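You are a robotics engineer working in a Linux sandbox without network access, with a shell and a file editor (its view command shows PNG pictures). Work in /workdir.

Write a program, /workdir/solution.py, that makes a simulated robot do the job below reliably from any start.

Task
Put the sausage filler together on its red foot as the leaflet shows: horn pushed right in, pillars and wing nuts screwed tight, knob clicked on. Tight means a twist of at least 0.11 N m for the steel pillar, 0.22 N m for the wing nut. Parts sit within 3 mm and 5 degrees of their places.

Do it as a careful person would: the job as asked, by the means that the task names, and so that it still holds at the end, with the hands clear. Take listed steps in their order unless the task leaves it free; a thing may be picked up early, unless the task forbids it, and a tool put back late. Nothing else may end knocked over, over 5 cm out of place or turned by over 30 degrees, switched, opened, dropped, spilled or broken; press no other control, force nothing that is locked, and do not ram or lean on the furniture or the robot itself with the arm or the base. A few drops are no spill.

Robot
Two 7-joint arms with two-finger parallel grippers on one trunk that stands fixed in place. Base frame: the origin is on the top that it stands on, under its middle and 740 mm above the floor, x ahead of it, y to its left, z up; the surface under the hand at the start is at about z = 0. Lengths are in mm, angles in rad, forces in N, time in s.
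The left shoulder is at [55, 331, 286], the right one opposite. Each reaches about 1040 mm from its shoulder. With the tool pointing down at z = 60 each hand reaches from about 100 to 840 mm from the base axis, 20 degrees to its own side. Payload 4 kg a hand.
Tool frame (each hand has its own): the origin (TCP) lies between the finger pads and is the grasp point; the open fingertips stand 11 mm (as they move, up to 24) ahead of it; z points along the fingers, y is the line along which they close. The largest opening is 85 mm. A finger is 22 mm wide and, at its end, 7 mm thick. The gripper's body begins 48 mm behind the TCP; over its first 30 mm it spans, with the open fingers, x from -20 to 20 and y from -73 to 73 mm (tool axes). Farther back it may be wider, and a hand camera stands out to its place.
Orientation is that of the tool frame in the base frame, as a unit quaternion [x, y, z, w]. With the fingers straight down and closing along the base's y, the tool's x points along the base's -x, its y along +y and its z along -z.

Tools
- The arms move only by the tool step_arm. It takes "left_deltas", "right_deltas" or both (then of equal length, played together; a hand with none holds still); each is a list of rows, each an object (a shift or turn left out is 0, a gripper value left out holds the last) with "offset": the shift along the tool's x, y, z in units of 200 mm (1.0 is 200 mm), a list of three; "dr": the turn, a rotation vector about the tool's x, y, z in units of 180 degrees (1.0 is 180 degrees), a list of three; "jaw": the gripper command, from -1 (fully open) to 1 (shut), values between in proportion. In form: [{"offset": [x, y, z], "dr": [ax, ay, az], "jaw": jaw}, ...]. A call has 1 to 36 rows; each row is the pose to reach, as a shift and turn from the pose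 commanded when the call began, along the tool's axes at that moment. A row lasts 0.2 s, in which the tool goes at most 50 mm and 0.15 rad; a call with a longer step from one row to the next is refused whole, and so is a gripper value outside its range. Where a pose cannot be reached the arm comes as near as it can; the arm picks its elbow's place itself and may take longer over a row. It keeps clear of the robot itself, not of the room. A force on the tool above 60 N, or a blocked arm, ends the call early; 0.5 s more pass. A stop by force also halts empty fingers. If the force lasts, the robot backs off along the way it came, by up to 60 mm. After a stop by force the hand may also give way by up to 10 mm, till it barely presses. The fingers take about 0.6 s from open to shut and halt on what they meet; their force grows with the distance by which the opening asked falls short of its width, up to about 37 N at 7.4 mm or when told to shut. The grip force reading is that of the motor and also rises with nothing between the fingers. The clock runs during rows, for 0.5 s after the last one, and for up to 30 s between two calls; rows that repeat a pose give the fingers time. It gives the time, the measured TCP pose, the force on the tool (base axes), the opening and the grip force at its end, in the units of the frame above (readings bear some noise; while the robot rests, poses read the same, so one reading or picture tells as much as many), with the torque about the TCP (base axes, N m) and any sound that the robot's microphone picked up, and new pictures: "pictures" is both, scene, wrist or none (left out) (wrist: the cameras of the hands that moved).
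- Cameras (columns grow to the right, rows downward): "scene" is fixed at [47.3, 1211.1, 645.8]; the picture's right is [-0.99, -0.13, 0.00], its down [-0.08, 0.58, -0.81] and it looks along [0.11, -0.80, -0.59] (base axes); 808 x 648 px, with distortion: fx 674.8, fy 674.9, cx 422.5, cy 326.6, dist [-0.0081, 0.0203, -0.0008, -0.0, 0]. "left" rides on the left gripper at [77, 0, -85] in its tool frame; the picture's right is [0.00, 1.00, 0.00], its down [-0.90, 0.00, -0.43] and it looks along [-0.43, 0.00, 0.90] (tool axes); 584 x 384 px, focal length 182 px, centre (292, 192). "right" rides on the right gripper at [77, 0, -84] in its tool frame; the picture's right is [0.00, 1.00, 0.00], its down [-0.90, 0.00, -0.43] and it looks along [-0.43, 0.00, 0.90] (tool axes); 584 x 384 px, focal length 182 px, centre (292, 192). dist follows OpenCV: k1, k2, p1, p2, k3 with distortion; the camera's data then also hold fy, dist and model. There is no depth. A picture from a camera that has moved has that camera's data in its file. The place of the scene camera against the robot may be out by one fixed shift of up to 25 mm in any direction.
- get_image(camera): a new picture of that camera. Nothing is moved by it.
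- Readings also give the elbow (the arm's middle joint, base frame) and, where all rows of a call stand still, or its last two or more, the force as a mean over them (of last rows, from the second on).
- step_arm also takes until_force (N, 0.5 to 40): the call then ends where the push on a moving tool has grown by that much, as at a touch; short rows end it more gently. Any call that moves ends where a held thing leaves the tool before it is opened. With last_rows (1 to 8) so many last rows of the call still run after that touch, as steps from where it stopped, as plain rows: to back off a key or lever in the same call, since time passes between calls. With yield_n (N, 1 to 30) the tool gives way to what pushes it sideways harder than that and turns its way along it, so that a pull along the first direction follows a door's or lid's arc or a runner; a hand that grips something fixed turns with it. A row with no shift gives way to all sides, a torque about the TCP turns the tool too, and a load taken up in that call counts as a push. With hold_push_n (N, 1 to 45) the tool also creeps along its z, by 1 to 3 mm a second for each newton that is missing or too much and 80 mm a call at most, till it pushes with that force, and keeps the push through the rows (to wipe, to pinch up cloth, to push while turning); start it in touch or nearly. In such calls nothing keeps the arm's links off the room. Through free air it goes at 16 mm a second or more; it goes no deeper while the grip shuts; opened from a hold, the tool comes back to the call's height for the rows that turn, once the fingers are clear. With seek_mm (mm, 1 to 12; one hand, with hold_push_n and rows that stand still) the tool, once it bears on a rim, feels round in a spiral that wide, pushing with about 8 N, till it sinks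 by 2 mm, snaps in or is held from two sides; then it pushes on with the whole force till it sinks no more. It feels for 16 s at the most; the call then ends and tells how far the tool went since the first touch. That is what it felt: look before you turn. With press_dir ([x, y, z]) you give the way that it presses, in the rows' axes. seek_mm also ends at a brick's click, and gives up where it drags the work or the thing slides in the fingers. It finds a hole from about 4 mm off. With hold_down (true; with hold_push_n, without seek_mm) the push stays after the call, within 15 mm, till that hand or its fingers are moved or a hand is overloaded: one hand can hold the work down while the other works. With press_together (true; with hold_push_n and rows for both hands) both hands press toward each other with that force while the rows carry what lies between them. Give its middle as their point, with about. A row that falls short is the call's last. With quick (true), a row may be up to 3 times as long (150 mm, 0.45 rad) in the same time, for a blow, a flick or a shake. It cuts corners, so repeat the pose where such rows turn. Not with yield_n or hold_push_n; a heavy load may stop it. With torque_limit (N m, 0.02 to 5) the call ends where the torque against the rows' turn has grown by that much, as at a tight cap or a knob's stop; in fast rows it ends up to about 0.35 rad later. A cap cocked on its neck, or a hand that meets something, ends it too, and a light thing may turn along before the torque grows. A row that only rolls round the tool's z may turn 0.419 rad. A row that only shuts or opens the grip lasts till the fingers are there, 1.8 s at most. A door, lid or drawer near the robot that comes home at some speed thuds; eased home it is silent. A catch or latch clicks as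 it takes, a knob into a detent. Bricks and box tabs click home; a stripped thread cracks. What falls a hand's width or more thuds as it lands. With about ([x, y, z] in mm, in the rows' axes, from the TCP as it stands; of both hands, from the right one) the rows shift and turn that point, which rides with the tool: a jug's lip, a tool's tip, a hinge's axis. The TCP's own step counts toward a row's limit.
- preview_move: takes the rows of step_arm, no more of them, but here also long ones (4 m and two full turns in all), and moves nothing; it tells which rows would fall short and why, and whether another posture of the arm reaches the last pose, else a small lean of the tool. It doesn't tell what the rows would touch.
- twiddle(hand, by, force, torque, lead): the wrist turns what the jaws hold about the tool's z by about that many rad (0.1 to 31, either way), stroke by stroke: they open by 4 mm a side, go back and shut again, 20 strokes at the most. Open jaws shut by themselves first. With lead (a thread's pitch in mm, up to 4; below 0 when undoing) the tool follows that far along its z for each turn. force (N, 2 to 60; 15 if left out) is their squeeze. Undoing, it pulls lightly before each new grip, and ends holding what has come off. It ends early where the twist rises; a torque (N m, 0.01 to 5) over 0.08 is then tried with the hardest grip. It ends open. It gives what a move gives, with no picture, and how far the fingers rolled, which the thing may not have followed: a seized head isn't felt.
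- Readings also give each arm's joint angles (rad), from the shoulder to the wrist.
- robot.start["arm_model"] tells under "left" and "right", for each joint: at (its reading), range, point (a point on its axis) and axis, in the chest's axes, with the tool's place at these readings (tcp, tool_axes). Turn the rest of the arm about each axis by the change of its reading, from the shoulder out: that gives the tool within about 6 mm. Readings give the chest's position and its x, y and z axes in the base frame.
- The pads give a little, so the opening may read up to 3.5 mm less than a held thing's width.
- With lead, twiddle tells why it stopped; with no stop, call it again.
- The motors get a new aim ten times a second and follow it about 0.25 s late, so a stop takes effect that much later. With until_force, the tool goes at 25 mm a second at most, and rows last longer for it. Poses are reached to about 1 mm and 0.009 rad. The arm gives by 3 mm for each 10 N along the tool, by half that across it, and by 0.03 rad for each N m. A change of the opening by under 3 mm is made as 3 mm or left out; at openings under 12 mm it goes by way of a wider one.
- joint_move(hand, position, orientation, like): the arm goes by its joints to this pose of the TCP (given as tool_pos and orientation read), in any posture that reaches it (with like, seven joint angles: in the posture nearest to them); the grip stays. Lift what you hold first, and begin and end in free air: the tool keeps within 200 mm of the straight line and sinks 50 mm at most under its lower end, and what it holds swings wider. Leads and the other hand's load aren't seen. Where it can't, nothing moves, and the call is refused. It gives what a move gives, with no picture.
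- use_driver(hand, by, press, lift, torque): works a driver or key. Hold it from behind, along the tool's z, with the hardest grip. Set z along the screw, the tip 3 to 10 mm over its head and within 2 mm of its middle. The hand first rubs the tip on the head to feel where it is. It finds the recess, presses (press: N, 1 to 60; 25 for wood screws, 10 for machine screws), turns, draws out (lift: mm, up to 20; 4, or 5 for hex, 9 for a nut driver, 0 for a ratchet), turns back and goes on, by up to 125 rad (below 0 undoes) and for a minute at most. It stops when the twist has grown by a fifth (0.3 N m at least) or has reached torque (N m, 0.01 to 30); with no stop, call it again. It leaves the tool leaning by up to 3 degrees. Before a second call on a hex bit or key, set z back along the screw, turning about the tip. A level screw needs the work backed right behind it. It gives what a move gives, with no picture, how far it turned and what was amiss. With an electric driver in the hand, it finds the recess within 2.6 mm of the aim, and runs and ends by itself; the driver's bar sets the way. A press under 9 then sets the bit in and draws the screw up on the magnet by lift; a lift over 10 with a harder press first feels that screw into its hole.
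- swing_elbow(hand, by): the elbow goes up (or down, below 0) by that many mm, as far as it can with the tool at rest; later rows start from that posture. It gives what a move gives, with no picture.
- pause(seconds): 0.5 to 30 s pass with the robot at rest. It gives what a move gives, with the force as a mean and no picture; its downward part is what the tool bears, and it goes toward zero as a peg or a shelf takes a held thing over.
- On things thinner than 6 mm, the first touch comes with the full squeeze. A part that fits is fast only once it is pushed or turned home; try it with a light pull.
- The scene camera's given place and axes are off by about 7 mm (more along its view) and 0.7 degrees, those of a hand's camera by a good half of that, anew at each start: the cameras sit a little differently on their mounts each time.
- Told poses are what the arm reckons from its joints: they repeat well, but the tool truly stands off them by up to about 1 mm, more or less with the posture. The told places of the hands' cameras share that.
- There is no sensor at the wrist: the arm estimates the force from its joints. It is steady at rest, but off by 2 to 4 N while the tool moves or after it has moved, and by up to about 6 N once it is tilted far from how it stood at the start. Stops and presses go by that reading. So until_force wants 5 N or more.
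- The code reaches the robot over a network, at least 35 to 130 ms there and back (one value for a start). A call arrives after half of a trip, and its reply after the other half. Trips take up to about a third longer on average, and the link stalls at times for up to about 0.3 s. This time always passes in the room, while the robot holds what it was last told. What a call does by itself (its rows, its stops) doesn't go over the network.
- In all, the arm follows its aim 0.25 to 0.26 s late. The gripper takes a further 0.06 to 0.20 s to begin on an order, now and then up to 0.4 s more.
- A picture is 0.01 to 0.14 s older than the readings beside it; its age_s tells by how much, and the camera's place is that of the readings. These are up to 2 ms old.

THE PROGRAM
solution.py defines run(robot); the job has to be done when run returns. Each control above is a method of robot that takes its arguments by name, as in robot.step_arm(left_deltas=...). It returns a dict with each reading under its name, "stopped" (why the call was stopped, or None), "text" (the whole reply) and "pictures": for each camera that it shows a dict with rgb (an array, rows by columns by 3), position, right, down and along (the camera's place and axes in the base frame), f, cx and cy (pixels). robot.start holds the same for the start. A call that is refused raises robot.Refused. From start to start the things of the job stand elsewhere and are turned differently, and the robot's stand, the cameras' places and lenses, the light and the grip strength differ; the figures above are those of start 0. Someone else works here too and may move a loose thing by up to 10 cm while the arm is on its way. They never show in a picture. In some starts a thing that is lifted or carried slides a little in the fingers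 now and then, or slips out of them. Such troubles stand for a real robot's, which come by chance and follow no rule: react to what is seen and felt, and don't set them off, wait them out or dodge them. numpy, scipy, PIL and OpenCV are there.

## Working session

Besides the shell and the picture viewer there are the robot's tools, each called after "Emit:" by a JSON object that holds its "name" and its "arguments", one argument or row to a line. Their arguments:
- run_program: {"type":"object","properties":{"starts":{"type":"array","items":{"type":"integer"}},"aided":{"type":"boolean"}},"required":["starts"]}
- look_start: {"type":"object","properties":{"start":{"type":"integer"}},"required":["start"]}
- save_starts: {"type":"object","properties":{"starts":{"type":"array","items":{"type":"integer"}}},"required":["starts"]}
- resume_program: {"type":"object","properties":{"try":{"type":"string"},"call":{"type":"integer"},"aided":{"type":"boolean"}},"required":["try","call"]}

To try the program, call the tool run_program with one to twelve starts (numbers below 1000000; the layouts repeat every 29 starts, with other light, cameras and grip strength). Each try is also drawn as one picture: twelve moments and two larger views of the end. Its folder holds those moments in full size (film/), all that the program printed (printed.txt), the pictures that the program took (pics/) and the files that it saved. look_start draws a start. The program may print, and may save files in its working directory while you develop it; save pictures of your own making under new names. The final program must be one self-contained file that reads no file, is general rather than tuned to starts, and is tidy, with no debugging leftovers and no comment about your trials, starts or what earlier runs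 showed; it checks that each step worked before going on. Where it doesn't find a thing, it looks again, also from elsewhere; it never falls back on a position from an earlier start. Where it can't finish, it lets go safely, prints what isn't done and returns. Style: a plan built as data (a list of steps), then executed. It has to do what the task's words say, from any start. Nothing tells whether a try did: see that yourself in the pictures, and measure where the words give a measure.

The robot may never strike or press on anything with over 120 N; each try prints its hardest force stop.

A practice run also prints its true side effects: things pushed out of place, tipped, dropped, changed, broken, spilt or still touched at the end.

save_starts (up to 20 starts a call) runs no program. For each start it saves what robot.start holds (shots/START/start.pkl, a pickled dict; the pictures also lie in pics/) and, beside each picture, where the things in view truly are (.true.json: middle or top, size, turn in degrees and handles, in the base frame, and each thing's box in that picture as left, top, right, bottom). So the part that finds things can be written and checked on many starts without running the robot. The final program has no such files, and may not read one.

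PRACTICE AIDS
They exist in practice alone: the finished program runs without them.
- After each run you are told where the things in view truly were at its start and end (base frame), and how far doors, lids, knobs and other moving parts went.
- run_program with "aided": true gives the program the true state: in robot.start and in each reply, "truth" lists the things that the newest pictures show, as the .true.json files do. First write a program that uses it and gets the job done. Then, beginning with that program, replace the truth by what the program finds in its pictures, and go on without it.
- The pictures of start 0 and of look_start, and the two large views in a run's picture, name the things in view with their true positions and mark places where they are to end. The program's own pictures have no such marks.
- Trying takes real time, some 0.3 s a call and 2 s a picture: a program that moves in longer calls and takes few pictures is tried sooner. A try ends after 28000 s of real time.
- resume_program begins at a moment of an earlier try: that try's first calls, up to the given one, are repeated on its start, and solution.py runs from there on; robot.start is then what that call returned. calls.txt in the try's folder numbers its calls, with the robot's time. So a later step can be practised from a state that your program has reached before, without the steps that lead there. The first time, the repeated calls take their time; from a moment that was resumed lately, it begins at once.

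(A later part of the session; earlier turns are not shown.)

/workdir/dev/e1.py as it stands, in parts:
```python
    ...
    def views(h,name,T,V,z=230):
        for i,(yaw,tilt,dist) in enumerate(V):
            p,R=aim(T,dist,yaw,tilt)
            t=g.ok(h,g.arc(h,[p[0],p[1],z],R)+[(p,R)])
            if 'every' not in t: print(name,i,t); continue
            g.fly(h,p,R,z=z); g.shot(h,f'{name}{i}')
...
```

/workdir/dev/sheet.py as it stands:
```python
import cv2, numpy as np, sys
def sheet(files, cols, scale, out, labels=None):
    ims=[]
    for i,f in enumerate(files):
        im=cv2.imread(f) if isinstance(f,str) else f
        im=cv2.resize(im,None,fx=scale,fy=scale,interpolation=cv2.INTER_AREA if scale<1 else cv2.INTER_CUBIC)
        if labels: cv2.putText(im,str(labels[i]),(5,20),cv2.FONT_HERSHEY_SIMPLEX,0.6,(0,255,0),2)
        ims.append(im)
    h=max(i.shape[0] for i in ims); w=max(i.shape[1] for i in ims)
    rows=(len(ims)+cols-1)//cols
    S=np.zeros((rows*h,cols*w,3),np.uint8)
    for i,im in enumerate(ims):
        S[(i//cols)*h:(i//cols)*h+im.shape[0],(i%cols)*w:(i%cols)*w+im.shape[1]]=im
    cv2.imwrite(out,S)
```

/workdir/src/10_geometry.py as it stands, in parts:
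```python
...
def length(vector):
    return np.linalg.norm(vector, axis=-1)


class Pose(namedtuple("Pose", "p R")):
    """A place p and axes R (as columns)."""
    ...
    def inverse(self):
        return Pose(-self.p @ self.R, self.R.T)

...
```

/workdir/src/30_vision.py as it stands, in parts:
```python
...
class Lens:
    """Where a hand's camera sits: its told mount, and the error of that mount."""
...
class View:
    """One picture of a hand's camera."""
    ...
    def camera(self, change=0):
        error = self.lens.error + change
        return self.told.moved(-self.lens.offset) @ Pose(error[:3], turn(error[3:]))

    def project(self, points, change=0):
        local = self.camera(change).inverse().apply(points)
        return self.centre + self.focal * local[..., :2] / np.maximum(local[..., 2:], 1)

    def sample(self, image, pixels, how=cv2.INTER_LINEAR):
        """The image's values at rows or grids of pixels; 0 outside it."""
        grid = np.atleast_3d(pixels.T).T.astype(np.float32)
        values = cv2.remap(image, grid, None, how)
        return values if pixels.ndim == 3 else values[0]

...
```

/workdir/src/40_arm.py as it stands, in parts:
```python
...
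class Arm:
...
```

```bash
cd /workdir; for d in runs/033_start54 ; do grep -v get_image $d/spy.txt | sed -E "s/F=\[[^]]*\] T=\[[^]]*\] w=[^ ]* g=[^ ]*//; s/'orientation.*\]\}//" | cut -c1-420; done; grep joint_move runs/033_start43/spy.txt | sed -E "s/F=\[[^]]*\] T=\[[^]]*\] w=[^ ]* g=[^ ]*//; s/'position.*\]\}//"
```

```text
   # keys ['stopped', 'text', 't', 'chest position', 'chest axes', 'truth', 'pictures', 'arm_model']
1 7.8 joint_move {'hand': 'left', 'position': [310.12372846946994, 679.7686670594308, 360.0], 'like': [-0.95, 0.27955573095107134, 0.0, 1.3563294332744948, -0.0, 1.5057074893642273, -1.8362017162835343e-16],  p=[310.0, 679.7, 359.8]  q=-0.95,0.28,0.00,1.36,0.00,1.50,0.00 
2 15.5 joint_move {'hand': 'right', 'position': [310.12372846946994, -679.7686670594308, 360.0], 'like': [-0.95, 0.27955573095107134, -0.0, 1.3563294332744948, 0.0, 1.5057074893642273, -3.5050701332183963e-16],  p=[310.1, -680.2, 359.8]  q=-0.97,0.28,-0.02,1.36,0.01,1.50,-0.01 
3 21.0 joint_move {'hand': 'right', 'position': [335.0, 30.0, 330.0], 'like': [0.9184654254060052, 0.3424804537625158, -0.0, 1.36338515180859, 0.0, 1.4357270480186872, 0.6523309013888916],  p=[334.3, 29.7, 329.1]  q=0.92,0.34,0.00,1.36,0.01,1.44,0.65 
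5 22.2 step_arm {'right_deltas': 2} p=[285.3, -30.2, 331.2]  q=0.90,0.15,-0.02,1.61,-0.00,1.37,0.66 
7 23.3 step_arm {'right_deltas': 2} p=[335.5, -90.6, 329.9]  q=0.75,0.13,0.05,1.64,-0.01,1.37,0.87 
9 24.5 step_arm {'right_deltas': 2} p=[284.4, -149.5, 329.6]  q=0.73,-0.05,0.05,1.83,0.01,1.36,0.89 
11 25.7 step_arm {'right_deltas': 2} p=[335.7, -210.2, 331.0]  q=0.60,-0.02,0.19,1.80,0.01,1.36,1.15 
13 26.8 step_arm {'right_deltas': 2} p=[285.2, -270.5, 328.9]  q=0.61,-0.20,0.29,1.96,0.05,1.37,1.23 
15 28.0 step_arm {'right_deltas': 2} p=[335.2, -329.2, 330.7]  q=0.53,-0.10,0.47,1.87,0.05,1.37,1.50 
17 29.2 step_arm {'right_deltas': 2} p=[284.7, -389.4, 330.0]  q=0.45,-0.24,0.55,1.96,0.12,1.39,1.64 
19 30.3 step_arm {'right_deltas': 2} p=[335.5, -451.4, 329.9]  q=0.39,-0.04,0.79,1.82,0.03,1.36,1.96 
21 31.4 step_arm {'right_deltas': 2} p=[284.5, -509.4, 330.2]  q=0.30,-0.12,0.89,1.86,0.09,1.36,2.14 
23 34.9 joint_move {'hand': 'right', 'position': [335.0, -570.0, 330.0], 'like': [-0.7175413405411444, 0.13548012735023984, -0.0, 1.6368110934391211, 0.0, 1.369301432800432, 2.288337667336041],  p=[334.9, -569.6, 329.6]  q=-0.68,0.14,0.04,1.64,-0.00,1.37,2.29 
25 42.3 joint_move {'hand': 'right', 'position': [310.12372846946994, -679.7686670594308, 360.0], 'like': [-0.95, 0.27955573095107134, -0.0, 1.3563294332744948, 0.0, 1.5057074893642273, -3.5050701332183963e-16],  p=[309.7, -679.7, 359.7]  q=-0.92,0.28,0.05,1.36,-0.02,1.51,0.02 
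26 47.8 joint_move {'hand': 'left', 'position': [335.0, -30.0, 330.0], 'like': [0.9184654254060052, 0.3424804537625158, 0.0, 1.36338515180859, -0.0, 1.4357270480186872, 0.6523309013888916],  p=[335.5, -29.9, 329.8]  q=0.93,0.34,0.02,1.37,-0.01,1.43,0.66 
28 48.9 step_arm {'left_deltas': 2} p=[283.9, 30.4, 330.2]  q=0.93,0.16,0.00,1.61,0.00,1.37,0.64 
30 50.0 step_arm {'left_deltas': 2} p=[335.7, 90.1, 330.3]  q=0.78,0.14,0.07,1.63,-0.01,1.37,0.87 
32 51.2 step_arm {'left_deltas': 2} p=[284.3, 149.9, 329.3]  q=0.75,-0.05,0.07,1.84,0.01,1.35,0.90 
34 52.5 step_arm {'left_deltas': 2} p=[336.1, 210.7, 330.0]  q=0.62,-0.02,0.21,1.80,0.00,1.36,1.16 
36 53.5 step_arm {'left_deltas': 2} p=[284.1, 269.5, 330.6]  q=0.62,-0.21,0.28,1.96,0.06,1.38,1.22 
38 55.3 step_arm {'left_deltas': 2} p=[334.9, 328.1, 329.3]  q=0.53,-0.10,0.47,1.87,0.05,1.36,1.50 
40 57.1 step_arm {'left_deltas': 2} p=[286.2, 390.8, 330.8]  q=0.46,-0.23,0.56,1.95,0.13,1.40,1.64 
42 59.0 step_arm {'left_deltas': 2} p=[334.3, 449.6, 329.6]  q=0.40,-0.05,0.78,1.82,0.04,1.36,1.95 
44 60.8 step_arm {'left_deltas': 2} p=[285.3, 510.3, 329.5]  q=0.30,-0.12,0.90,1.85,0.09,1.36,2.14 
46 65.0 joint_move {'hand': 'left', 'position': [335.0, 570.0, 330.0], 'like': [-0.7175413405411444, 0.13548012735023984, 0.0, 1.6368110934391211, -0.0, 1.369301432800432, 2.288337667336041],  p=[334.7, 570.4, 330.0]  q=-0.68,0.13,0.05,1.64,-0.00,1.37,2.30 
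48 66.1 step_arm {'left_deltas': 2} p=[284.3, 629.8, 329.6]  q=-0.82,0.16,0.14,1.61,-0.02,1.38,2.53 
50 67.3 step_arm {'left_deltas': 2} p=[336.2, 690.0, 329.7]  q=-0.85,0.34,0.10,1.36,-0.03,1.44,2.52 
52 68.4 step_arm {'left_deltas': 2} p=[284.5, 750.7, 330.8]  q=-1.00,0.40,0.13,1.28,-0.05,1.47,2.70 
54 77.0 joint_move {'hand': 'left', 'position': [310.12372846946994, 679.7686670594308, 360.0], 'like': [-0.95, 0.27955573095107134, 0.0, 1.3563294332744948, -0.0, 1.5057074893642273, -1.8362017162835343e-16],  p=[310.1, 679.9, 360.1]  q=-0.94,0.28,0.01,1.36,-0.00,1.50,0.01 
1 7.5 joint_move {'hand': 'left',  p=[310.1, 679.9, 360.2]  q=-0.96,0.28,-0.00,1.35,0.00,1.51,0.00 
2 15.8 joint_move {'hand': 'right',  p=[310.2, -679.8, 360.2]  q=-0.91,0.28,0.06,1.36,-0.01,1.51,0.01 
3 21.3 joint_move {'hand': 'right',  p=[334.7, 30.8, 329.6]  q=0.93,0.35,0.01,1.36,-0.00,1.44,0.66 
23 36.4 joint_move {'hand': 'right',  p=[335.3, -569.9, 330.2]  q=-0.69,0.13,0.03,1.64,0.00,1.36,2.29 
25 43.8 joint_move {'hand': 'right',  p=[310.6, -679.8, 360.2]  q=-0.93,0.28,0.04,1.36,-0.02,1.51,0.02 
26 49.3 joint_move {'hand': 'left',  p=[335.1, -29.9, 330.3]  q=0.93,0.34,0.02,1.36,-0.01,1.44,0.66 
46 64.5 joint_move {'hand': 'left',  p=[334.9, 570.1, 330.1]  q=-0.69,0.13,0.03,1.64,0.00,1.37,2.29 
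54 77.8 joint_move {'hand': 'left',  p=[310.0, 679.1, 360.8]  q=-0.96,0.28,-0.00,1.36,-0.00,1.50,0.01 
```

Emit:
{"name": "run_program", "arguments": {
  "starts": [44,45,46,47,48,49,50,51,52,53,55,56],
  "aided": true
}}

```text
start 44: the program ran to its end; ended at 78 s after 54 calls; force stops 0; side effects: none; picture: runs/034_start44/film.png
truly, at the start (base frame, mm): orange seal ring middle [177.0, -432.0, 4.0], turned -103.0 degrees; steel barrel middle [385.0, -114.0, 45.0], turned -128.0 degrees; white piston middle [297.0, -351.0, 66.0], turned -173.0 degrees; red crossbar middle [91.0, -175.0, 7.0], turned -56.0 degrees; rubber buffer middle [402.0, -298.0, 7.0], turned 57.0 degrees; white filling horn middle [299.0, 48.0, 13.0], turned -88.0 degrees; steel pillar middle [324.0, -23.0, 88.0], turned -85.0 degrees; steel pillar middle [384.0, -18.0, 88.0], turned -85.0 degrees; wing nut middle [212.0, 68.0, 11.0], turned -142.0 degrees; wing nut middle [242.0, 149.0, 11.0], turned -94.0 degrees; wooden push knob middle [401.0, -416.0, 17.0], turned -140.0 degrees; green resistor block middle [364.0, -546.0, 11.0], turned -87.0 degrees; sausage filler leaflet middle [593.0, -179.0, 133.0], turned -89.0 degrees; blue link middle [302.0, -547.0, 8.0], turned -87.0 degrees; blue link middle [240.0, -545.0, 8.0], turned -94.0 degrees; blue link middle [357.0, -630.0, 8.0], turned -94.0 degrees
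truly, at the end (base frame, mm): orange seal ring middle [177.0, -432.0, 4.0], turned -103.0 degrees; steel barrel middle [385.0, -114.0, 45.0], turned -128.0 degrees; white piston middle [297.0, -351.0, 66.0], turned -173.0 degrees; red crossbar middle [91.0, -175.0, 7.0], turned -56.0 degrees; rubber buffer middle [402.0, -298.0, 7.0], turned 57.0 degrees; white filling horn middle [299.0, 48.0, 13.0], turned -88.0 degrees; steel pillar middle [324.0, -23.0, 88.0], turned -85.0 degrees; steel pillar middle [384.0, -18.0, 88.0], turned -85.0 degrees; wing nut middle [212.0, 68.0, 11.0], turned -142.0 degrees; wing nut middle [242.0, 149.0, 11.0], turned -94.0 degrees; wooden push knob middle [401.0, -416.0, 17.0], turned -140.0 degrees; biltong box leaflet middle [202.0, 665.0, 133.0], turned 90.0 degrees; blue link middle [295.0, -627.0, 8.0], turned -89.0 degrees; blue link middle [357.0, -630.0, 8.0], turned -94.0 degrees; blue link middle [235.0, -630.0, 8.0], turned -87.0 degrees; blue link middle [302.0, -547.0, 8.0], turned -87.0 degrees
keys ['stopped', 'text', 't', 'chest position', 'chest axes', 'truth', 'pictures', 'arm_model']

start 45: the program ran to its end; ended at 82 s after 54 calls; force stops 0; side effects: none; picture: runs/034_start45/film.png
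truly, at the start (base frame, mm): orange seal ring middle [164.0, -448.0, 4.0], turned -4.0 degrees; steel barrel middle [184.0, -137.0, 45.0], turned -112.0 degrees; white piston middle [196.0, -216.0, 66.0], turned 89.0 degrees; red crossbar middle [197.0, -350.0, 7.0], turned -2.0 degrees; rubber buffer middle [313.0, -386.0, 7.0], turned -137.0 degrees; white filling horn middle [202.0, -41.0, 13.0], turned -67.0 degrees; steel pillar middle [319.0, -75.0, 88.0], turned -98.0 degrees; steel pillar middle [379.0, -84.0, 88.0], turned -98.0 degrees; wing nut middle [183.0, 50.0, 11.0], turned 2.0 degrees; wing nut middle [430.0, 43.0, 11.0], turned -114.0 degrees; wooden push knob middle [459.0, -495.0, 17.0], turned 149.0 degrees; green resistor block middle [364.0, -596.0, 11.0], turned -87.0 degrees; blue link middle [357.0, -680.0, 8.0], turned -94.0 degrees; sausage filler leaflet middle [569.0, -181.0, 133.0], turned -91.0 degrees; blue link middle [302.0, -597.0, 8.0], turned -87.0 degrees; blue link middle [295.0, -677.0, 8.0], turned -89.0 degrees
truly, at the end (base frame, mm): orange seal ring middle [164.0, -448.0, 4.0], turned -4.0 degrees; steel barrel middle [184.0, -137.0, 45.0], turned -112.0 degrees; white piston middle [196.0, -216.0, 66.0], turned 89.0 degrees; red crossbar middle [197.0, -350.0, 7.0], turned -2.0 degrees; rubber buffer middle [313.0, -386.0, 7.0], turned -137.0 degrees; white filling horn middle [202.0, -41.0, 13.0], turned -67.0 degrees; steel pillar middle [319.0, -75.0, 88.0], turned -98.0 degrees; steel pillar middle [379.0, -84.0, 88.0], turned -98.0 degrees; wing nut middle [183.0, 50.0, 11.0], turned 2.0 degrees; wing nut middle [430.0, 43.0, 11.0], turned -114.0 degrees; wooden push knob middle [459.0, -495.0, 17.0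], turned 149.0 degrees; biltong box leaflet middle [202.0, 615.0, 133.0], turned 90.0 degrees; blue link middle [295.0, -677.0, 8.0], turned -89.0 degrees; blue link middle [357.0, -680.0, 8.0], turned -94.0 degrees; blue link middle [235.0, -680.0, 8.0], turned -87.0 degrees; blue link middle [302.0, -597.0, 8.0], turned -87.0 degrees
keys ['stopped', 'text', 't', 'chest position', 'chest axes', 'truth', 'pictures', 'arm_model']

start 46: the program ran to its end; ended at 75 s after 54 calls; force stops 0; side effects: none; picture: runs/034_start46/film.png
truly, at the start (base frame, mm): orange seal ring middle [132.0, -10.0, 4.0], turned -88.0 degrees; steel barrel middle [293.0, -15.0, 45.0], turned 151.0 degrees; white piston middle [408.0, 50.0, 66.0], turned -128.0 degrees; red crossbar middle [160.0, 155.0, 7.0], turned 56.0 degrees; rubber buffer middle [63.0, 159.0, 7.0], turned -73.0 degrees; white filling horn middle [336.0, 430.0, 13.0], turned -80.0 degrees; steel pillar middle [340.0, 326.0, 88.0], turned -92.0 degrees; steel pillar middle [400.0, 323.0, 88.0], turned -92.0 degrees; wing nut middle [214.0, 362.0, 11.0], turned 6.0 degrees; wing nut middle [438.0, 417.0, 11.0], turned 21.0 degrees; wooden push knob middle [374.0, -80.0, 17.0], turned -83.0 degrees; clear front panel middle [372.0, 625.0, 112.0], turned 90.0 degrees; white back panel middle [332.0, 625.0, 112.0], turned 90.0 degrees; notched end panel middle [412.0, 625.0, 112.0], turned 90.0 degrees; notched end panel middle [452.0, 625.0, 112.0], turned 90.0 degrees; panel rack middle [390.0, 625.0, 21.0], turned 90.0 degrees
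truly, at the end (base frame, mm): orange seal ring middle [132.0, -10.0, 4.0], turned -88.0 degrees; steel barrel middle [293.0, -15.0, 45.0], turned 151.0 degrees; white piston middle [408.0, 50.0, 66.0], turned -128.0 degrees; red crossbar middle [160.0, 155.0, 7.0], turned 56.0 degrees; rubber buffer middle [63.0, 159.0, 7.0], turned -73.0 degrees; white filling horn middle [336.0, 430.0, 13.0], turned -80.0 degrees; steel pillar middle [340.0, 326.0, 88.0], turned -92.0 degrees; steel pillar middle [400.0, 323.0, 88.0], turned -92.0 degrees; wing nut middle [214.0, 362.0, 11.0], turned 6.0 degrees; wing nut middle [438.0, 417.0, 11.0], turned 21.0 degrees; wooden push knob middle [374.0, -80.0, 17.0], turned -83.0 degrees; white back panel middle [332.0, 625.0, 112.0], turned 90.0 degrees; clear front panel middle [372.0, 625.0, 112.0], turned 90.0 degrees; notched end panel middle [412.0, 625.0, 112.0], turned 90.0 degrees; notched end panel middle [452.0, 625.0, 112.0], turned 90.0 degrees; panel rack middle [390.0, 625.0, 21.0], turned 90.0 degrees
keys ['stopped', 'text', 't', 'chest position', 'chest axes', 'truth', 'pictures', 'arm_model']

start 47: the program ran to its end; ended at 79 s after 54 calls; force stops 0; side effects: none; picture: runs/034_start47/film.png
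truly, at the start (base frame, mm): orange seal ring middle [142.0, -193.0, 4.0], turned 25.0 degrees; steel barrel middle [141.0, -91.0, 45.0], turned -75.0 degrees; white piston middle [205.0, -300.0, 66.0], turned 8.0 degrees; red crossbar middle [150.0, 134.0, 7.0], turned -15.0 degrees; rubber buffer middle [285.0, -308.0, 7.0], turned -113.0 degrees; white filling horn middle [335.0, 198.0, 13.0], turned -100.0 degrees; steel pillar middle [333.0, 124.0, 88.0], turned -93.0 degrees; steel pillar middle [393.0, 120.0, 88.0], turned -93.0 degrees; wing nut middle [321.0, 261.0, 11.0], turned -146.0 degrees; wing nut middle [453.0, 200.0, 11.0], turned 79.0 degrees; wooden push knob middle [373.0, -191.0, 17.0], turned -12.0 degrees; green resistor block middle [364.0, -396.0, 11.0], turned -87.0 degrees; sausage filler leaflet middle [581.0, -58.0, 133.0], turned -88.0 degrees; blue link middle [302.0, -397.0, 8.0], turned -87.0 degrees; blue link middle [357.0, -480.0, 8.0], turned -94.0 degrees; blue link middle [240.0, -395.0, 8.0], turned -94.0 degrees
truly, at the end (base frame, mm): orange seal ring middle [142.0, -193.0, 4.0], turned 25.0 degrees; steel barrel middle [141.0, -91.0, 45.0], turned -75.0 degrees; white piston middle [205.0, -300.0, 66.0], turned 8.0 degrees; red crossbar middle [150.0, 134.0, 7.0], turned -15.0 degrees; rubber buffer middle [285.0, -308.0, 7.0], turned -113.0 degrees; white filling horn middle [335.0, 198.0, 13.0], turned -100.0 degrees; steel pillar middle [333.0, 124.0, 88.0], turned -93.0 degrees; steel pillar middle [393.0, 120.0, 88.0], turned -93.0 degrees; wing nut middle [321.0, 261.0, 11.0], turned -146.0 degrees; wing nut middle [453.0, 200.0, 11.0], turned 79.0 degrees; wooden push knob middle [373.0, -191.0, 17.0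], turned -12.0 degrees; biltong box leaflet middle [201.0, 815.0, 133.0], turned 90.0 degrees; white back panel middle [332.0, 425.0, 112.0], turned 90.0 degrees; clear front panel middle [372.0, 425.0, 112.0], turned 90.0 degrees; biltong box frame middle [492.0, 695.0, 112.0], turned 90.0 degrees; notched end panel middle [412.0, 425.0, 112.0], turned 90.0 degrees
keys ['stopped', 'text', 't', 'chest position', 'chest axes', 'truth', 'pictures', 'arm_model']

start 48: the program ran to its end; ended at 80 s after 54 calls; force stops 0; side effects: none; picture: runs/034_start48/film.png
truly, at the start (base frame, mm): orange seal ring middle [197.0, -174.0, 4.0], turned -84.0 degrees; steel barrel middle [237.0, -374.0, 45.0], turned -106.0 degrees; white piston middle [176.0, -553.0, 66.0], turned -80.0 degrees; red crossbar middle [90.0, -191.0, 7.0], turned 74.0 degrees; rubber buffer middle [334.0, -337.0, 7.0], turned -27.0 degrees; white filling horn middle [192.0, -46.0, 13.0], turned -64.0 degrees; steel pillar middle [314.0, -90.0, 88.0], turned -83.0 degrees; steel pillar middle [374.0, -83.0, 88.0], turned -83.0 degrees; wing nut middle [228.0, 67.0, 11.0], turned -99.0 degrees; wing nut middle [416.0, 56.0, 11.0], turned 35.0 degrees; wooden push knob middle [352.0, -459.0, 17.0], turned -62.0 degrees; sausage filler leaflet middle [597.0, -155.0, 133.0], turned -84.0 degrees; notched end panel middle [452.0, 225.0, 112.0], turned 90.0 degrees; notched end panel middle [412.0, 225.0, 112.0], turned 90.0 degrees; pillar block middle [344.0, -87.0, 13.0], turned 7.0 degrees; green resistor block middle [364.0, -596.0, 11.0], turned -87.0 degrees
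truly, at the end (base frame, mm): orange seal ring middle [197.0, -174.0, 4.0], turned -84.0 degrees; steel barrel middle [237.0, -374.0, 45.0], turned -106.0 degrees; white piston middle [176.0, -553.0, 66.0], turned -80.0 degrees; red crossbar middle [90.0, -191.0, 7.0], turned 74.0 degrees; rubber buffer middle [334.0, -337.0, 7.0], turned -27.0 degrees; white filling horn middle [192.0, -46.0, 13.0], turned -64.0 degrees; steel pillar middle [314.0, -90.0, 88.0], turned -83.0 degrees; steel pillar middle [374.0, -83.0, 88.0], turned -83.0 degrees; wing nut middle [228.0, 67.0, 11.0], turned -99.0 degrees; wing nut middle [416.0, 56.0, 11.0], turned 35.0 degrees; wooden push knob middle [352.0, -459.0, 17.0], turned -62.0 degrees; biltong box leaflet middle [202.0, 615.0, 133.0], turned 90.0 degrees; blue link middle [295.0, -677.0, 8.0], turned -89.0 degrees; blue link middle [357.0, -680.0, 8.0], turned -94.0 degrees; blue link middle [235.0, -680.0, 8.0], turned -87.0 degrees; blue link middle [302.0, -597.0, 8.0], turned -87.0 degrees
keys ['stopped', 'text', 't', 'chest position', 'chest axes', 'truth', 'pictures', 'arm_model']

start 49: the program ran to its end; ended at 77 s after 54 calls; force stops 0; side effects: none; picture: runs/034_start49/film.png
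truly, at the start (base frame, mm): orange seal ring middle [394.0, 89.0, 4.0], turned -124.0 degrees; steel barrel middle [50.0, -100.0, 45.0], turned -71.0 degrees; white piston middle [242.0, 19.0, 66.0], turned 150.0 degrees; red crossbar middle [168.0, 176.0, 7.0], turned 131.0 degrees; rubber buffer middle [164.0, -56.0, 7.0], turned 3.0 degrees; white filling horn middle [290.0, 405.0, 13.0], turned -91.0 degrees; steel pillar middle [343.0, 333.0, 88.0], turned -105.0 degrees; steel pillar middle [401.0, 317.0, 88.0], turned -105.0 degrees; wing nut middle [197.0, 404.0, 11.0], turned -124.0 degrees; wing nut middle [253.0, 333.0, 11.0], turned -84.0 degrees; wooden push knob middle [396.0, -57.0, 17.0], turned 118.0 degrees; notched end panel middle [412.0, 625.0, 112.0], turned 90.0 degrees; notched end panel middle [452.0, 625.0, 112.0], turned 90.0 degrees; clear front panel middle [372.0, 625.0, 112.0], turned 90.0 degrees; white back panel middle [332.0, 625.0, 112.0], turned 90.0 degrees; panel rack middle [390.0, 625.0, 21.0], turned 90.0 degrees
truly, at the end (base frame, mm): orange seal ring middle [394.0, 89.0, 4.0], turned -124.0 degrees; steel barrel middle [50.0, -100.0, 45.0], turned -71.0 degrees; white piston middle [242.0, 19.0, 66.0], turned 150.0 degrees; red crossbar middle [168.0, 176.0, 7.0], turned 131.0 degrees; rubber buffer middle [164.0, -56.0, 7.0], turned 3.0 degrees; white filling horn middle [290.0, 405.0, 13.0], turned -91.0 degrees; steel pillar middle [343.0, 333.0, 88.0], turned -105.0 degrees; steel pillar middle [401.0, 317.0, 88.0], turned -105.0 degrees; wing nut middle [197.0, 404.0, 11.0], turned -124.0 degrees; wing nut middle [253.0, 333.0, 11.0], turned -84.0 degrees; wooden push knob middle [396.0, -57.0, 17.0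], turned 118.0 degrees; white back panel middle [332.0, 625.0, 112.0], turned 90.0 degrees; clear front panel middle [372.0, 625.0, 112.0], turned 90.0 degrees; notched end panel middle [412.0, 625.0, 112.0], turned 90.0 degrees; notched end panel middle [452.0, 625.0, 112.0], turned 90.0 degrees; panel rack middle [390.0, 625.0, 21.0], turned 90.0 degrees
keys ['stopped', 'text', 't', 'chest position', 'chest axes', 'truth', 'pictures', 'arm_model']

start 50: the program ran to its end; ended at 80 s after 54 calls; force stops 0; side effects: none; picture: runs/034_start50/film.png
truly, at the start (base frame, mm): orange seal ring middle [104.0, 16.0, 4.0], turned 2.0 degrees; steel barrel middle [130.0, -135.0, 45.0], turned -175.0 degrees; red crossbar middle [114.0, 187.0, 7.0], turned 107.0 degrees; rubber buffer middle [345.0, -73.0, 7.0], turned 86.0 degrees; white filling horn middle [297.0, 290.0, 13.0], turned -75.0 degrees; steel pillar middle [247.0, 178.0, 88.0], turned -88.0 degrees; steel pillar middle [307.0, 180.0, 88.0], turned -88.0 degrees; wing nut middle [192.0, 329.0, 11.0], turned 112.0 degrees; wing nut middle [419.0, 258.0, 11.0], turned 5.0 degrees; wooden push knob middle [240.0, -140.0, 17.0], turned 114.0 degrees; sausage filler leaflet middle [527.0, -5.0, 133.0], turned -99.0 degrees; notched end panel middle [402.0, 475.0, 112.0], turned 90.0 degrees; notched end panel middle [362.0, 475.0, 112.0], turned 90.0 degrees; clear front panel middle [322.0, 475.0, 112.0], turned 90.0 degrees; pillar block middle [277.0, 179.0, 13.0], turned 2.0 degrees; white back panel middle [282.0, 475.0, 112.0], turned 90.0 degrees
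truly, at the end (base frame, mm): orange seal ring middle [104.0, 16.0, 4.0], turned 2.0 degrees; steel barrel middle [130.0, -135.0, 45.0], turned -175.0 degrees; white piston middle [173.0, -268.0, 66.0], turned 106.0 degrees; red crossbar middle [114.0, 187.0, 7.0], turned 107.0 degrees; rubber buffer middle [345.0, -73.0, 7.0], turned 86.0 degrees; white filling horn middle [297.0, 290.0, 13.0], turned -75.0 degrees; steel pillar middle [247.0, 178.0, 88.0], turned -88.0 degrees; steel pillar middle [307.0, 180.0, 88.0], turned -88.0 degrees; wing nut middle [192.0, 329.0, 11.0], turned 112.0 degrees; wing nut middle [419.0, 258.0, 11.0], turned 5.0 degrees; wooden push knob middle [240.0, -140.0, 17.0], turned 114.0 degrees; clear front panel middle [322.0, 475.0, 112.0], turned 90.0 degrees; white back panel middle [282.0, 475.0, 112.0], turned 90.0 degrees; notched end panel middle [362.0, 475.0, 112.0], turned 90.0 degrees; notched end panel middle [402.0, 475.0, 112.0], turned 90.0 degrees; biltong box frame middle [442.0, 745.0, 112.0], turned 90.0 degrees
keys ['stopped', 'text', 't', 'chest position', 'chest axes', 'truth', 'pictures', 'arm_model']

start 51: the program ran to its end; ended at 78 s after 54 calls; force stops 0; side effects: none; picture: runs/034_start51/film.png
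truly, at the start (base frame, mm): orange seal ring middle [286.0, 235.0, 4.0], turned 115.0 degrees; steel barrel middle [172.0, 346.0, 45.0], turned 12.0 degrees; white piston middle [183.0, 151.0, 66.0], turned -86.0 degrees; red crossbar middle [59.0, 669.0, 7.0], turned 30.0 degrees; rubber buffer middle [451.0, 516.0, 7.0], turned 67.0 degrees; white filling horn middle [326.0, 716.0, 13.0], turned -88.0 degrees; steel pillar middle [301.0, 638.0, 88.0], turned -107.0 degrees; steel pillar middle [358.0, 621.0, 88.0], turned -107.0 degrees; wing nut middle [151.0, 752.0, 11.0], turned 2.0 degrees; wing nut middle [429.0, 800.0, 11.0], turned -148.0 degrees; wooden push knob middle [363.0, 315.0, 17.0], turned -86.0 degrees; white back panel middle [332.0, 925.0, 112.0], turned 90.0 degrees; clear front panel middle [372.0, 925.0, 112.0], turned 90.0 degrees; blue link middle [357.0, 20.0, 8.0], turned -94.0 degrees; green resistor block middle [364.0, 104.0, 11.0], turned -87.0 degrees; notched end panel middle [412.0, 925.0, 112.0], turned 90.0 degrees
truly, at the end (base frame, mm): orange seal ring middle [286.0, 235.0, 4.0], turned 115.0 degrees; steel barrel middle [172.0, 346.0, 45.0], turned 12.0 degrees; white piston middle [183.0, 151.0, 66.0], turned -86.0 degrees; red crossbar middle [59.0, 669.0, 7.0], turned 30.0 degrees; rubber buffer middle [451.0, 516.0, 7.0], turned 67.0 degrees; white filling horn middle [326.0, 716.0, 13.0], turned -88.0 degrees; steel pillar middle [301.0, 638.0, 88.0], turned -107.0 degrees; steel pillar middle [358.0, 621.0, 88.0], turned -107.0 degrees; wing nut middle [151.0, 752.0, 11.0], turned 2.0 degrees; wing nut middle [429.0, 800.0, 11.0], turned -148.0 degrees; wooden push knob middle [363.0, 315.0, 17.0], turned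 -86.0 degrees; white back panel middle [332.0, 925.0, 112.0], turned 90.0 degrees; clear front panel middle [372.0, 925.0, 112.0], turned 90.0 degrees; pillar block middle [330.0, 630.0, 13.0], turned -17.0 degrees; notched end panel middle [412.0, 925.0, 112.0], turned 90.0 degrees; notched end panel middle [452.0, 925.0, 112.0], turned 90.0 degrees
keys ['stopped', 'text', 't', 'chest position', 'chest axes', 'truth', 'pictures', 'arm_model']

start 52: the program ran to its end; ended at 78 s after 54 calls; force stops 0; side effects: none; picture: runs/034_start52/film.png
truly, at the start (base frame, mm): orange seal ring middle [202.0, -223.0, 4.0], turned 164.0 degrees; steel barrel middle [235.0, -367.0, 45.0], turned -22.0 degrees; white piston middle [179.0, -93.0, 66.0], turned -145.0 degrees; red crossbar middle [128.0, 106.0, 7.0], turned -79.0 degrees; rubber buffer middle [344.0, -346.0, 7.0], turned -162.0 degrees; white filling horn middle [297.0, 105.0, 13.0], turned -93.0 degrees; steel pillar middle [252.0, 38.0, 88.0], turned -93.0 degrees; steel pillar middle [312.0, 35.0, 88.0], turned -93.0 degrees; wing nut middle [224.0, 172.0, 11.0], turned -177.0 degrees; wing nut middle [295.0, 163.0, 11.0], turned 88.0 degrees; wooden push knob middle [492.0, -430.0, 17.0], turned 128.0 degrees; sausage filler leaflet middle [523.0, -130.0, 133.0], turned -103.0 degrees; green resistor block middle [364.0, -496.0, 11.0], turned -87.0 degrees; notched end panel middle [452.0, 325.0, 112.0], turned 90.0 degrees; blue link middle [302.0, -497.0, 8.0], turned -87.0 degrees; blue link middle [357.0, -580.0, 8.0], turned -94.0 degrees
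truly, at the end (base frame, mm): orange seal ring middle [202.0, -223.0, 4.0], turned 164.0 degrees; steel barrel middle [235.0, -367.0, 45.0], turned -22.0 degrees; white piston middle [179.0, -93.0, 66.0], turned -145.0 degrees; red crossbar middle [128.0, 106.0, 7.0], turned -79.0 degrees; rubber buffer middle [344.0, -346.0, 7.0], turned -162.0 degrees; white filling horn middle [297.0, 105.0, 13.0], turned -93.0 degrees; steel pillar middle [252.0, 38.0, 88.0], turned -93.0 degrees; steel pillar middle [312.0, 35.0, 88.0], turned -93.0 degrees; wing nut middle [224.0, 172.0, 11.0], turned -177.0 degrees; wing nut middle [295.0, 163.0, 11.0], turned 88.0 degrees; wooden push knob middle [492.0, -430.0, 17.0], turned 128.0 degrees; biltong box leaflet middle [202.0, 715.0, 133.0], turned 90.0 degrees; blue link middle [295.0, -577.0, 8.0], turned -89.0 degrees; blue link middle [357.0, -580.0, 8.0], turned -94.0 degrees; biltong box frame middle [492.0, 595.0, 112.0], turned 90.0 degrees; blue link middle [235.0, -580.0, 8.0], turned -87.0 degrees
keys ['stopped', 'text', 't', 'chest position', 'chest axes', 'truth', 'pictures', 'arm_model']

start 53: the program ran to its end; ended at 81 s after 54 calls; force stops 0; side effects: none; picture: runs/034_start53/film.png
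truly, at the start (base frame, mm): orange seal ring middle [77.0, 170.0, 4.0], turned -47.0 degrees; steel barrel middle [188.0, 167.0, 45.0], turned 114.0 degrees; white piston middle [423.0, 44.0, 66.0], turned -71.0 degrees; red crossbar middle [400.0, 175.0, 7.0], turned -113.0 degrees; rubber buffer middle [302.0, 10.0, 7.0], turned -66.0 degrees; white filling horn middle [236.0, 325.0, 13.0], turned -76.0 degrees; steel pillar middle [342.0, 318.0, 88.0], turned -84.0 degrees; steel pillar middle [401.0, 324.0, 88.0], turned -84.0 degrees; wing nut middle [349.0, 463.0, 11.0], turned 104.0 degrees; wing nut middle [256.0, 583.0, 11.0], turned -144.0 degrees; wooden push knob middle [338.0, -75.0, 17.0], turned -162.0 degrees; notched end panel middle [452.0, 625.0, 112.0], turned 90.0 degrees; notched end panel middle [412.0, 625.0, 112.0], turned 90.0 degrees; clear front panel middle [372.0, 625.0, 112.0], turned 90.0 degrees; white back panel middle [332.0, 625.0, 112.0], turned 90.0 degrees; sausage filler leaflet middle [584.0, 176.0, 133.0], turned -86.0 degrees
truly, at the end (base frame, mm): orange seal ring middle [77.0, 170.0, 4.0], turned -47.0 degrees; steel barrel middle [188.0, 167.0, 45.0], turned 114.0 degrees; white piston middle [423.0, 44.0, 66.0], turned -71.0 degrees; red crossbar middle [400.0, 175.0, 7.0], turned -113.0 degrees; rubber buffer middle [302.0, 10.0, 7.0], turned -66.0 degrees; white filling horn middle [236.0, 325.0, 13.0], turned -76.0 degrees; steel pillar middle [342.0, 318.0, 88.0], turned -84.0 degrees; steel pillar middle [401.0, 324.0, 88.0], turned -84.0 degrees; wing nut middle [349.0, 463.0, 11.0], turned 104.0 degrees; wing nut middle [256.0, 583.0, 11.0], turned -144.0 degrees; wooden push knob middle [338.0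, -75.0, 17.0], turned -162.0 degrees; white back panel middle [332.0, 625.0, 112.0], turned 90.0 degrees; clear front panel middle [372.0, 625.0, 112.0], turned 90.0 degrees; notched end panel middle [412.0, 625.0, 112.0], turned 90.0 degrees; notched end panel middle [452.0, 625.0, 112.0], turned 90.0 degrees; panel rack middle [390.0, 625.0, 21.0], turned 90.0 degrees
keys ['stopped', 'text', 't', 'chest position', 'chest axes', 'truth', 'pictures', 'arm_model']

start 55: the program ran to its end; ended at 80 s after 54 calls; force stops 0; side effects: none; picture: runs/034_start55/film.png
truly, at the start (base frame, mm): orange seal ring middle [169.0, -97.0, 4.0], turned -81.0 degrees; steel barrel middle [325.0, -56.0, 45.0], turned -180.0 degrees; white piston middle [98.0, 228.0, 66.0], turned -96.0 degrees; red crossbar middle [169.0, 99.0, 7.0], turned 98.0 degrees; rubber buffer middle [417.0, 263.0, 7.0], turned 84.0 degrees; white filling horn middle [201.0, 417.0, 13.0], turned -100.0 degrees; steel pillar middle [286.0, 335.0, 88.0], turned -99.0 degrees; steel pillar middle [345.0, 326.0, 88.0], turned -99.0 degrees; wing nut middle [230.0, 481.0, 11.0], turned -81.0 degrees; wing nut middle [329.0, 470.0, 11.0], turned 2.0 degrees; wooden push knob middle [404.0, 35.0, 17.0], turned -129.0 degrees; notched end panel middle [412.0, 625.0, 112.0], turned 90.0 degrees; notched end panel middle [452.0, 625.0, 112.0], turned 90.0 degrees; clear front panel middle [372.0, 625.0, 112.0], turned 90.0 degrees; white back panel middle [332.0, 625.0, 112.0], turned 90.0 degrees; sausage filler leaflet middle [579.0, 175.0, 133.0], turned -94.0 degrees
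truly, at the end (base frame, mm): orange seal ring middle [169.0, -97.0, 4.0], turned -81.0 degrees; steel barrel middle [325.0, -56.0, 45.0], turned -180.0 degrees; white piston middle [98.0, 228.0, 66.0], turned -96.0 degrees; red crossbar middle [169.0, 99.0, 7.0], turned 98.0 degrees; rubber buffer middle [417.0, 263.0, 7.0], turned 84.0 degrees; white filling horn middle [201.0, 417.0, 13.0], turned -100.0 degrees; steel pillar middle [286.0, 335.0, 88.0], turned -99.0 degrees; steel pillar middle [345.0, 326.0, 88.0], turned -99.0 degrees; wing nut middle [230.0, 481.0, 11.0], turned -81.0 degrees; wing nut middle [329.0, 470.0, 11.0], turned 2.0 degrees; wooden push knob middle [404.0, 35.0, 17.0], turned -129.0 degrees; white back panel middle [332.0, 625.0, 112.0], turned 90.0 degrees; clear front panel middle [372.0, 625.0, 112.0], turned 90.0 degrees; notched end panel middle [412.0, 625.0, 112.0], turned 90.0 degrees; notched end panel middle [452.0, 625.0, 112.0], turned 90.0 degrees; panel rack middle [390.0, 625.0, 21.0], turned 90.0 degrees
keys ['stopped', 'text', 't', 'chest position', 'chest axes', 'truth', 'pictures', 'arm_model']

start 56: the program ran to its end; ended at 78 s after 54 calls; force stops 0; side effects: none; picture: runs/034_start56/film.png
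truly, at the start (base frame, mm): orange seal ring middle [191.0, -300.0, 4.0], turned -136.0 degrees; steel barrel middle [390.0, -140.0, 45.0], turned -137.0 degrees; white piston middle [106.0, -155.0, 66.0], turned -88.0 degrees; red crossbar middle [156.0, -4.0, 7.0], turned -36.0 degrees; rubber buffer middle [200.0, -187.0, 7.0], turned 45.0 degrees; white filling horn middle [296.0, 102.0, 13.0], turned -96.0 degrees; steel pillar middle [343.0, -15.0, 88.0], turned -100.0 degrees; steel pillar middle [402.0, -26.0, 88.0], turned -100.0 degrees; wing nut middle [164.0, 159.0, 11.0], turned 173.0 degrees; wing nut middle [423.0, 75.0, 11.0], turned -119.0 degrees; wooden push knob middle [330.0, -402.0, 17.0], turned -100.0 degrees; sausage filler leaflet middle [604.0, -165.0, 133.0], turned -84.0 degrees; blue link middle [357.0, -630.0, 8.0], turned -94.0 degrees; green resistor block middle [364.0, -546.0, 11.0], turned -87.0 degrees; circuit leaflet middle [568.0, -830.0, 133.0], turned -90.0 degrees; blue link middle [295.0, -627.0, 8.0], turned -89.0 degrees
truly, at the end (base frame, mm): orange seal ring middle [191.0, -300.0, 4.0], turned -136.0 degrees; steel barrel middle [390.0, -140.0, 45.0], turned -137.0 degrees; white piston middle [106.0, -155.0, 66.0], turned -88.0 degrees; red crossbar middle [156.0, -4.0, 7.0], turned -36.0 degrees; rubber buffer middle [200.0, -187.0, 7.0], turned 45.0 degrees; white filling horn middle [296.0, 102.0, 13.0], turned -96.0 degrees; steel pillar middle [343.0, -15.0, 88.0], turned -100.0 degrees; steel pillar middle [402.0, -26.0, 88.0], turned -100.0 degrees; wing nut middle [164.0, 159.0, 11.0], turned 173.0 degrees; wing nut middle [423.0, 75.0, 11.0], turned -119.0 degrees; wooden push knob middle [330.0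, -402.0, 17.0], turned -100.0 degrees; biltong box leaflet middle [202.0, 665.0, 133.0], turned 90.0 degrees; blue link middle [295.0, -627.0, 8.0], turned -89.0 degrees; blue link middle [357.0, -630.0, 8.0], turned -94.0 degrees; blue link middle [235.0, -630.0, 8.0], turned -87.0 degrees; blue link middle [302.0, -547.0, 8.0], turned -87.0 degrees
keys ['stopped', 'text', 't', 'chest position', 'chest axes', 'truth', 'pictures', 'arm_model']
```

```bash
cd /workdir
cat > dev/data.py <<'E'
from lib import *
DIRS={}
for d in sorted(glob.glob('/workdir/runs/03[0-4]_start*')): DIRS[int(d.split('start')[1])]=d
STARTS=sorted(DIRS,key=lambda s:s%29)
MOUNT=Pose(np.array([77,0,-85.]),Rotation.from_matrix(np.c_[[0,1,0],[-0.902,0,-0.431],[-0.431,0,0.902]]).as_matrix())
def view_of(p,lens,opening=85):
    cam=Pose(np.array(p['position'],float),Rotation.from_matrix(np.c_[p['right'],p['down'],p['along']]).as_matrix())
    return View(p,lens,cam@MOUNT.inverse(),opening)
def load(start):
    lenses={'left':Lens(),'right':Lens()}; views={'left':[],'right':[]}; T={}
    for f in sorted(glob.glob(DIRS[start]+'/r*.pkl')):
        r=pickle.load(open(f,'rb'))
        for side,p in r['pictures'].items(): views[side].append(view_of(p,lenses[side]))
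        for t in r['truth']: T[(t['name'],round(t['centre'][0]/8),round(t['centre'][1]/8))]=t
    out=[]
    for t in T.values():
        if not any(t['name']==o['name'] and length(np.subtract(t['centre'],o['centre']))<5 for o in out): out.append(t)
    return views,out
def ortho(views,z,xs=(-50,700),ys=(-800,1050),step=2.):
    gx,gy=np.meshgrid(np.arange(*xs,step),np.arange(*ys,step),indexing='ij'); G=np.dstack([gx,gy,0*gx+z])
    best=np.full(gx.shape,1e9); im=np.zeros(gx.shape+(3,),np.float32)
    for v in views:
        px=v.project(G); d=length(G[...,:2]-v.camera().p[:2]); ok=(px[...,0]>0)&(px[...,0]<583)&(px[...,1]>0)&((px[...,1]<220)|((px[...,1]<320)&(abs(px[...,0]-292)<60)))&(d<best)
        im[ok]=v.sample(v.image,px)[ok]; best[ok]=d[ok]
    return np.ascontiguousarray(np.clip(im,0,255).astype(np.uint8)[::-1,::-1,::-1])
E
cd dev; python3 - <<'E'
from data import *
print(STARTS)
ims=[]
for s in STARTS:
    V,T=load(s); y=np.mean([t['centre'][1] for t in T if 'pillar'==t['name'][-6:]])-150
    ims.append(ortho(V['left']+V['right'],5,xs=(0,560),ys=(y-420,y+420),step=2.4))
sheet(ims,5,1,'out/a.png',STARTS)
E
```

```text
[29, 30, 31, 32, 33, 34, 64, 36, 37, 38, 39, 40, 41, 42, 43, 44, 45, 46, 47, 48, 49, 50, 51, 52, 53, 54, 55, 56]
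```

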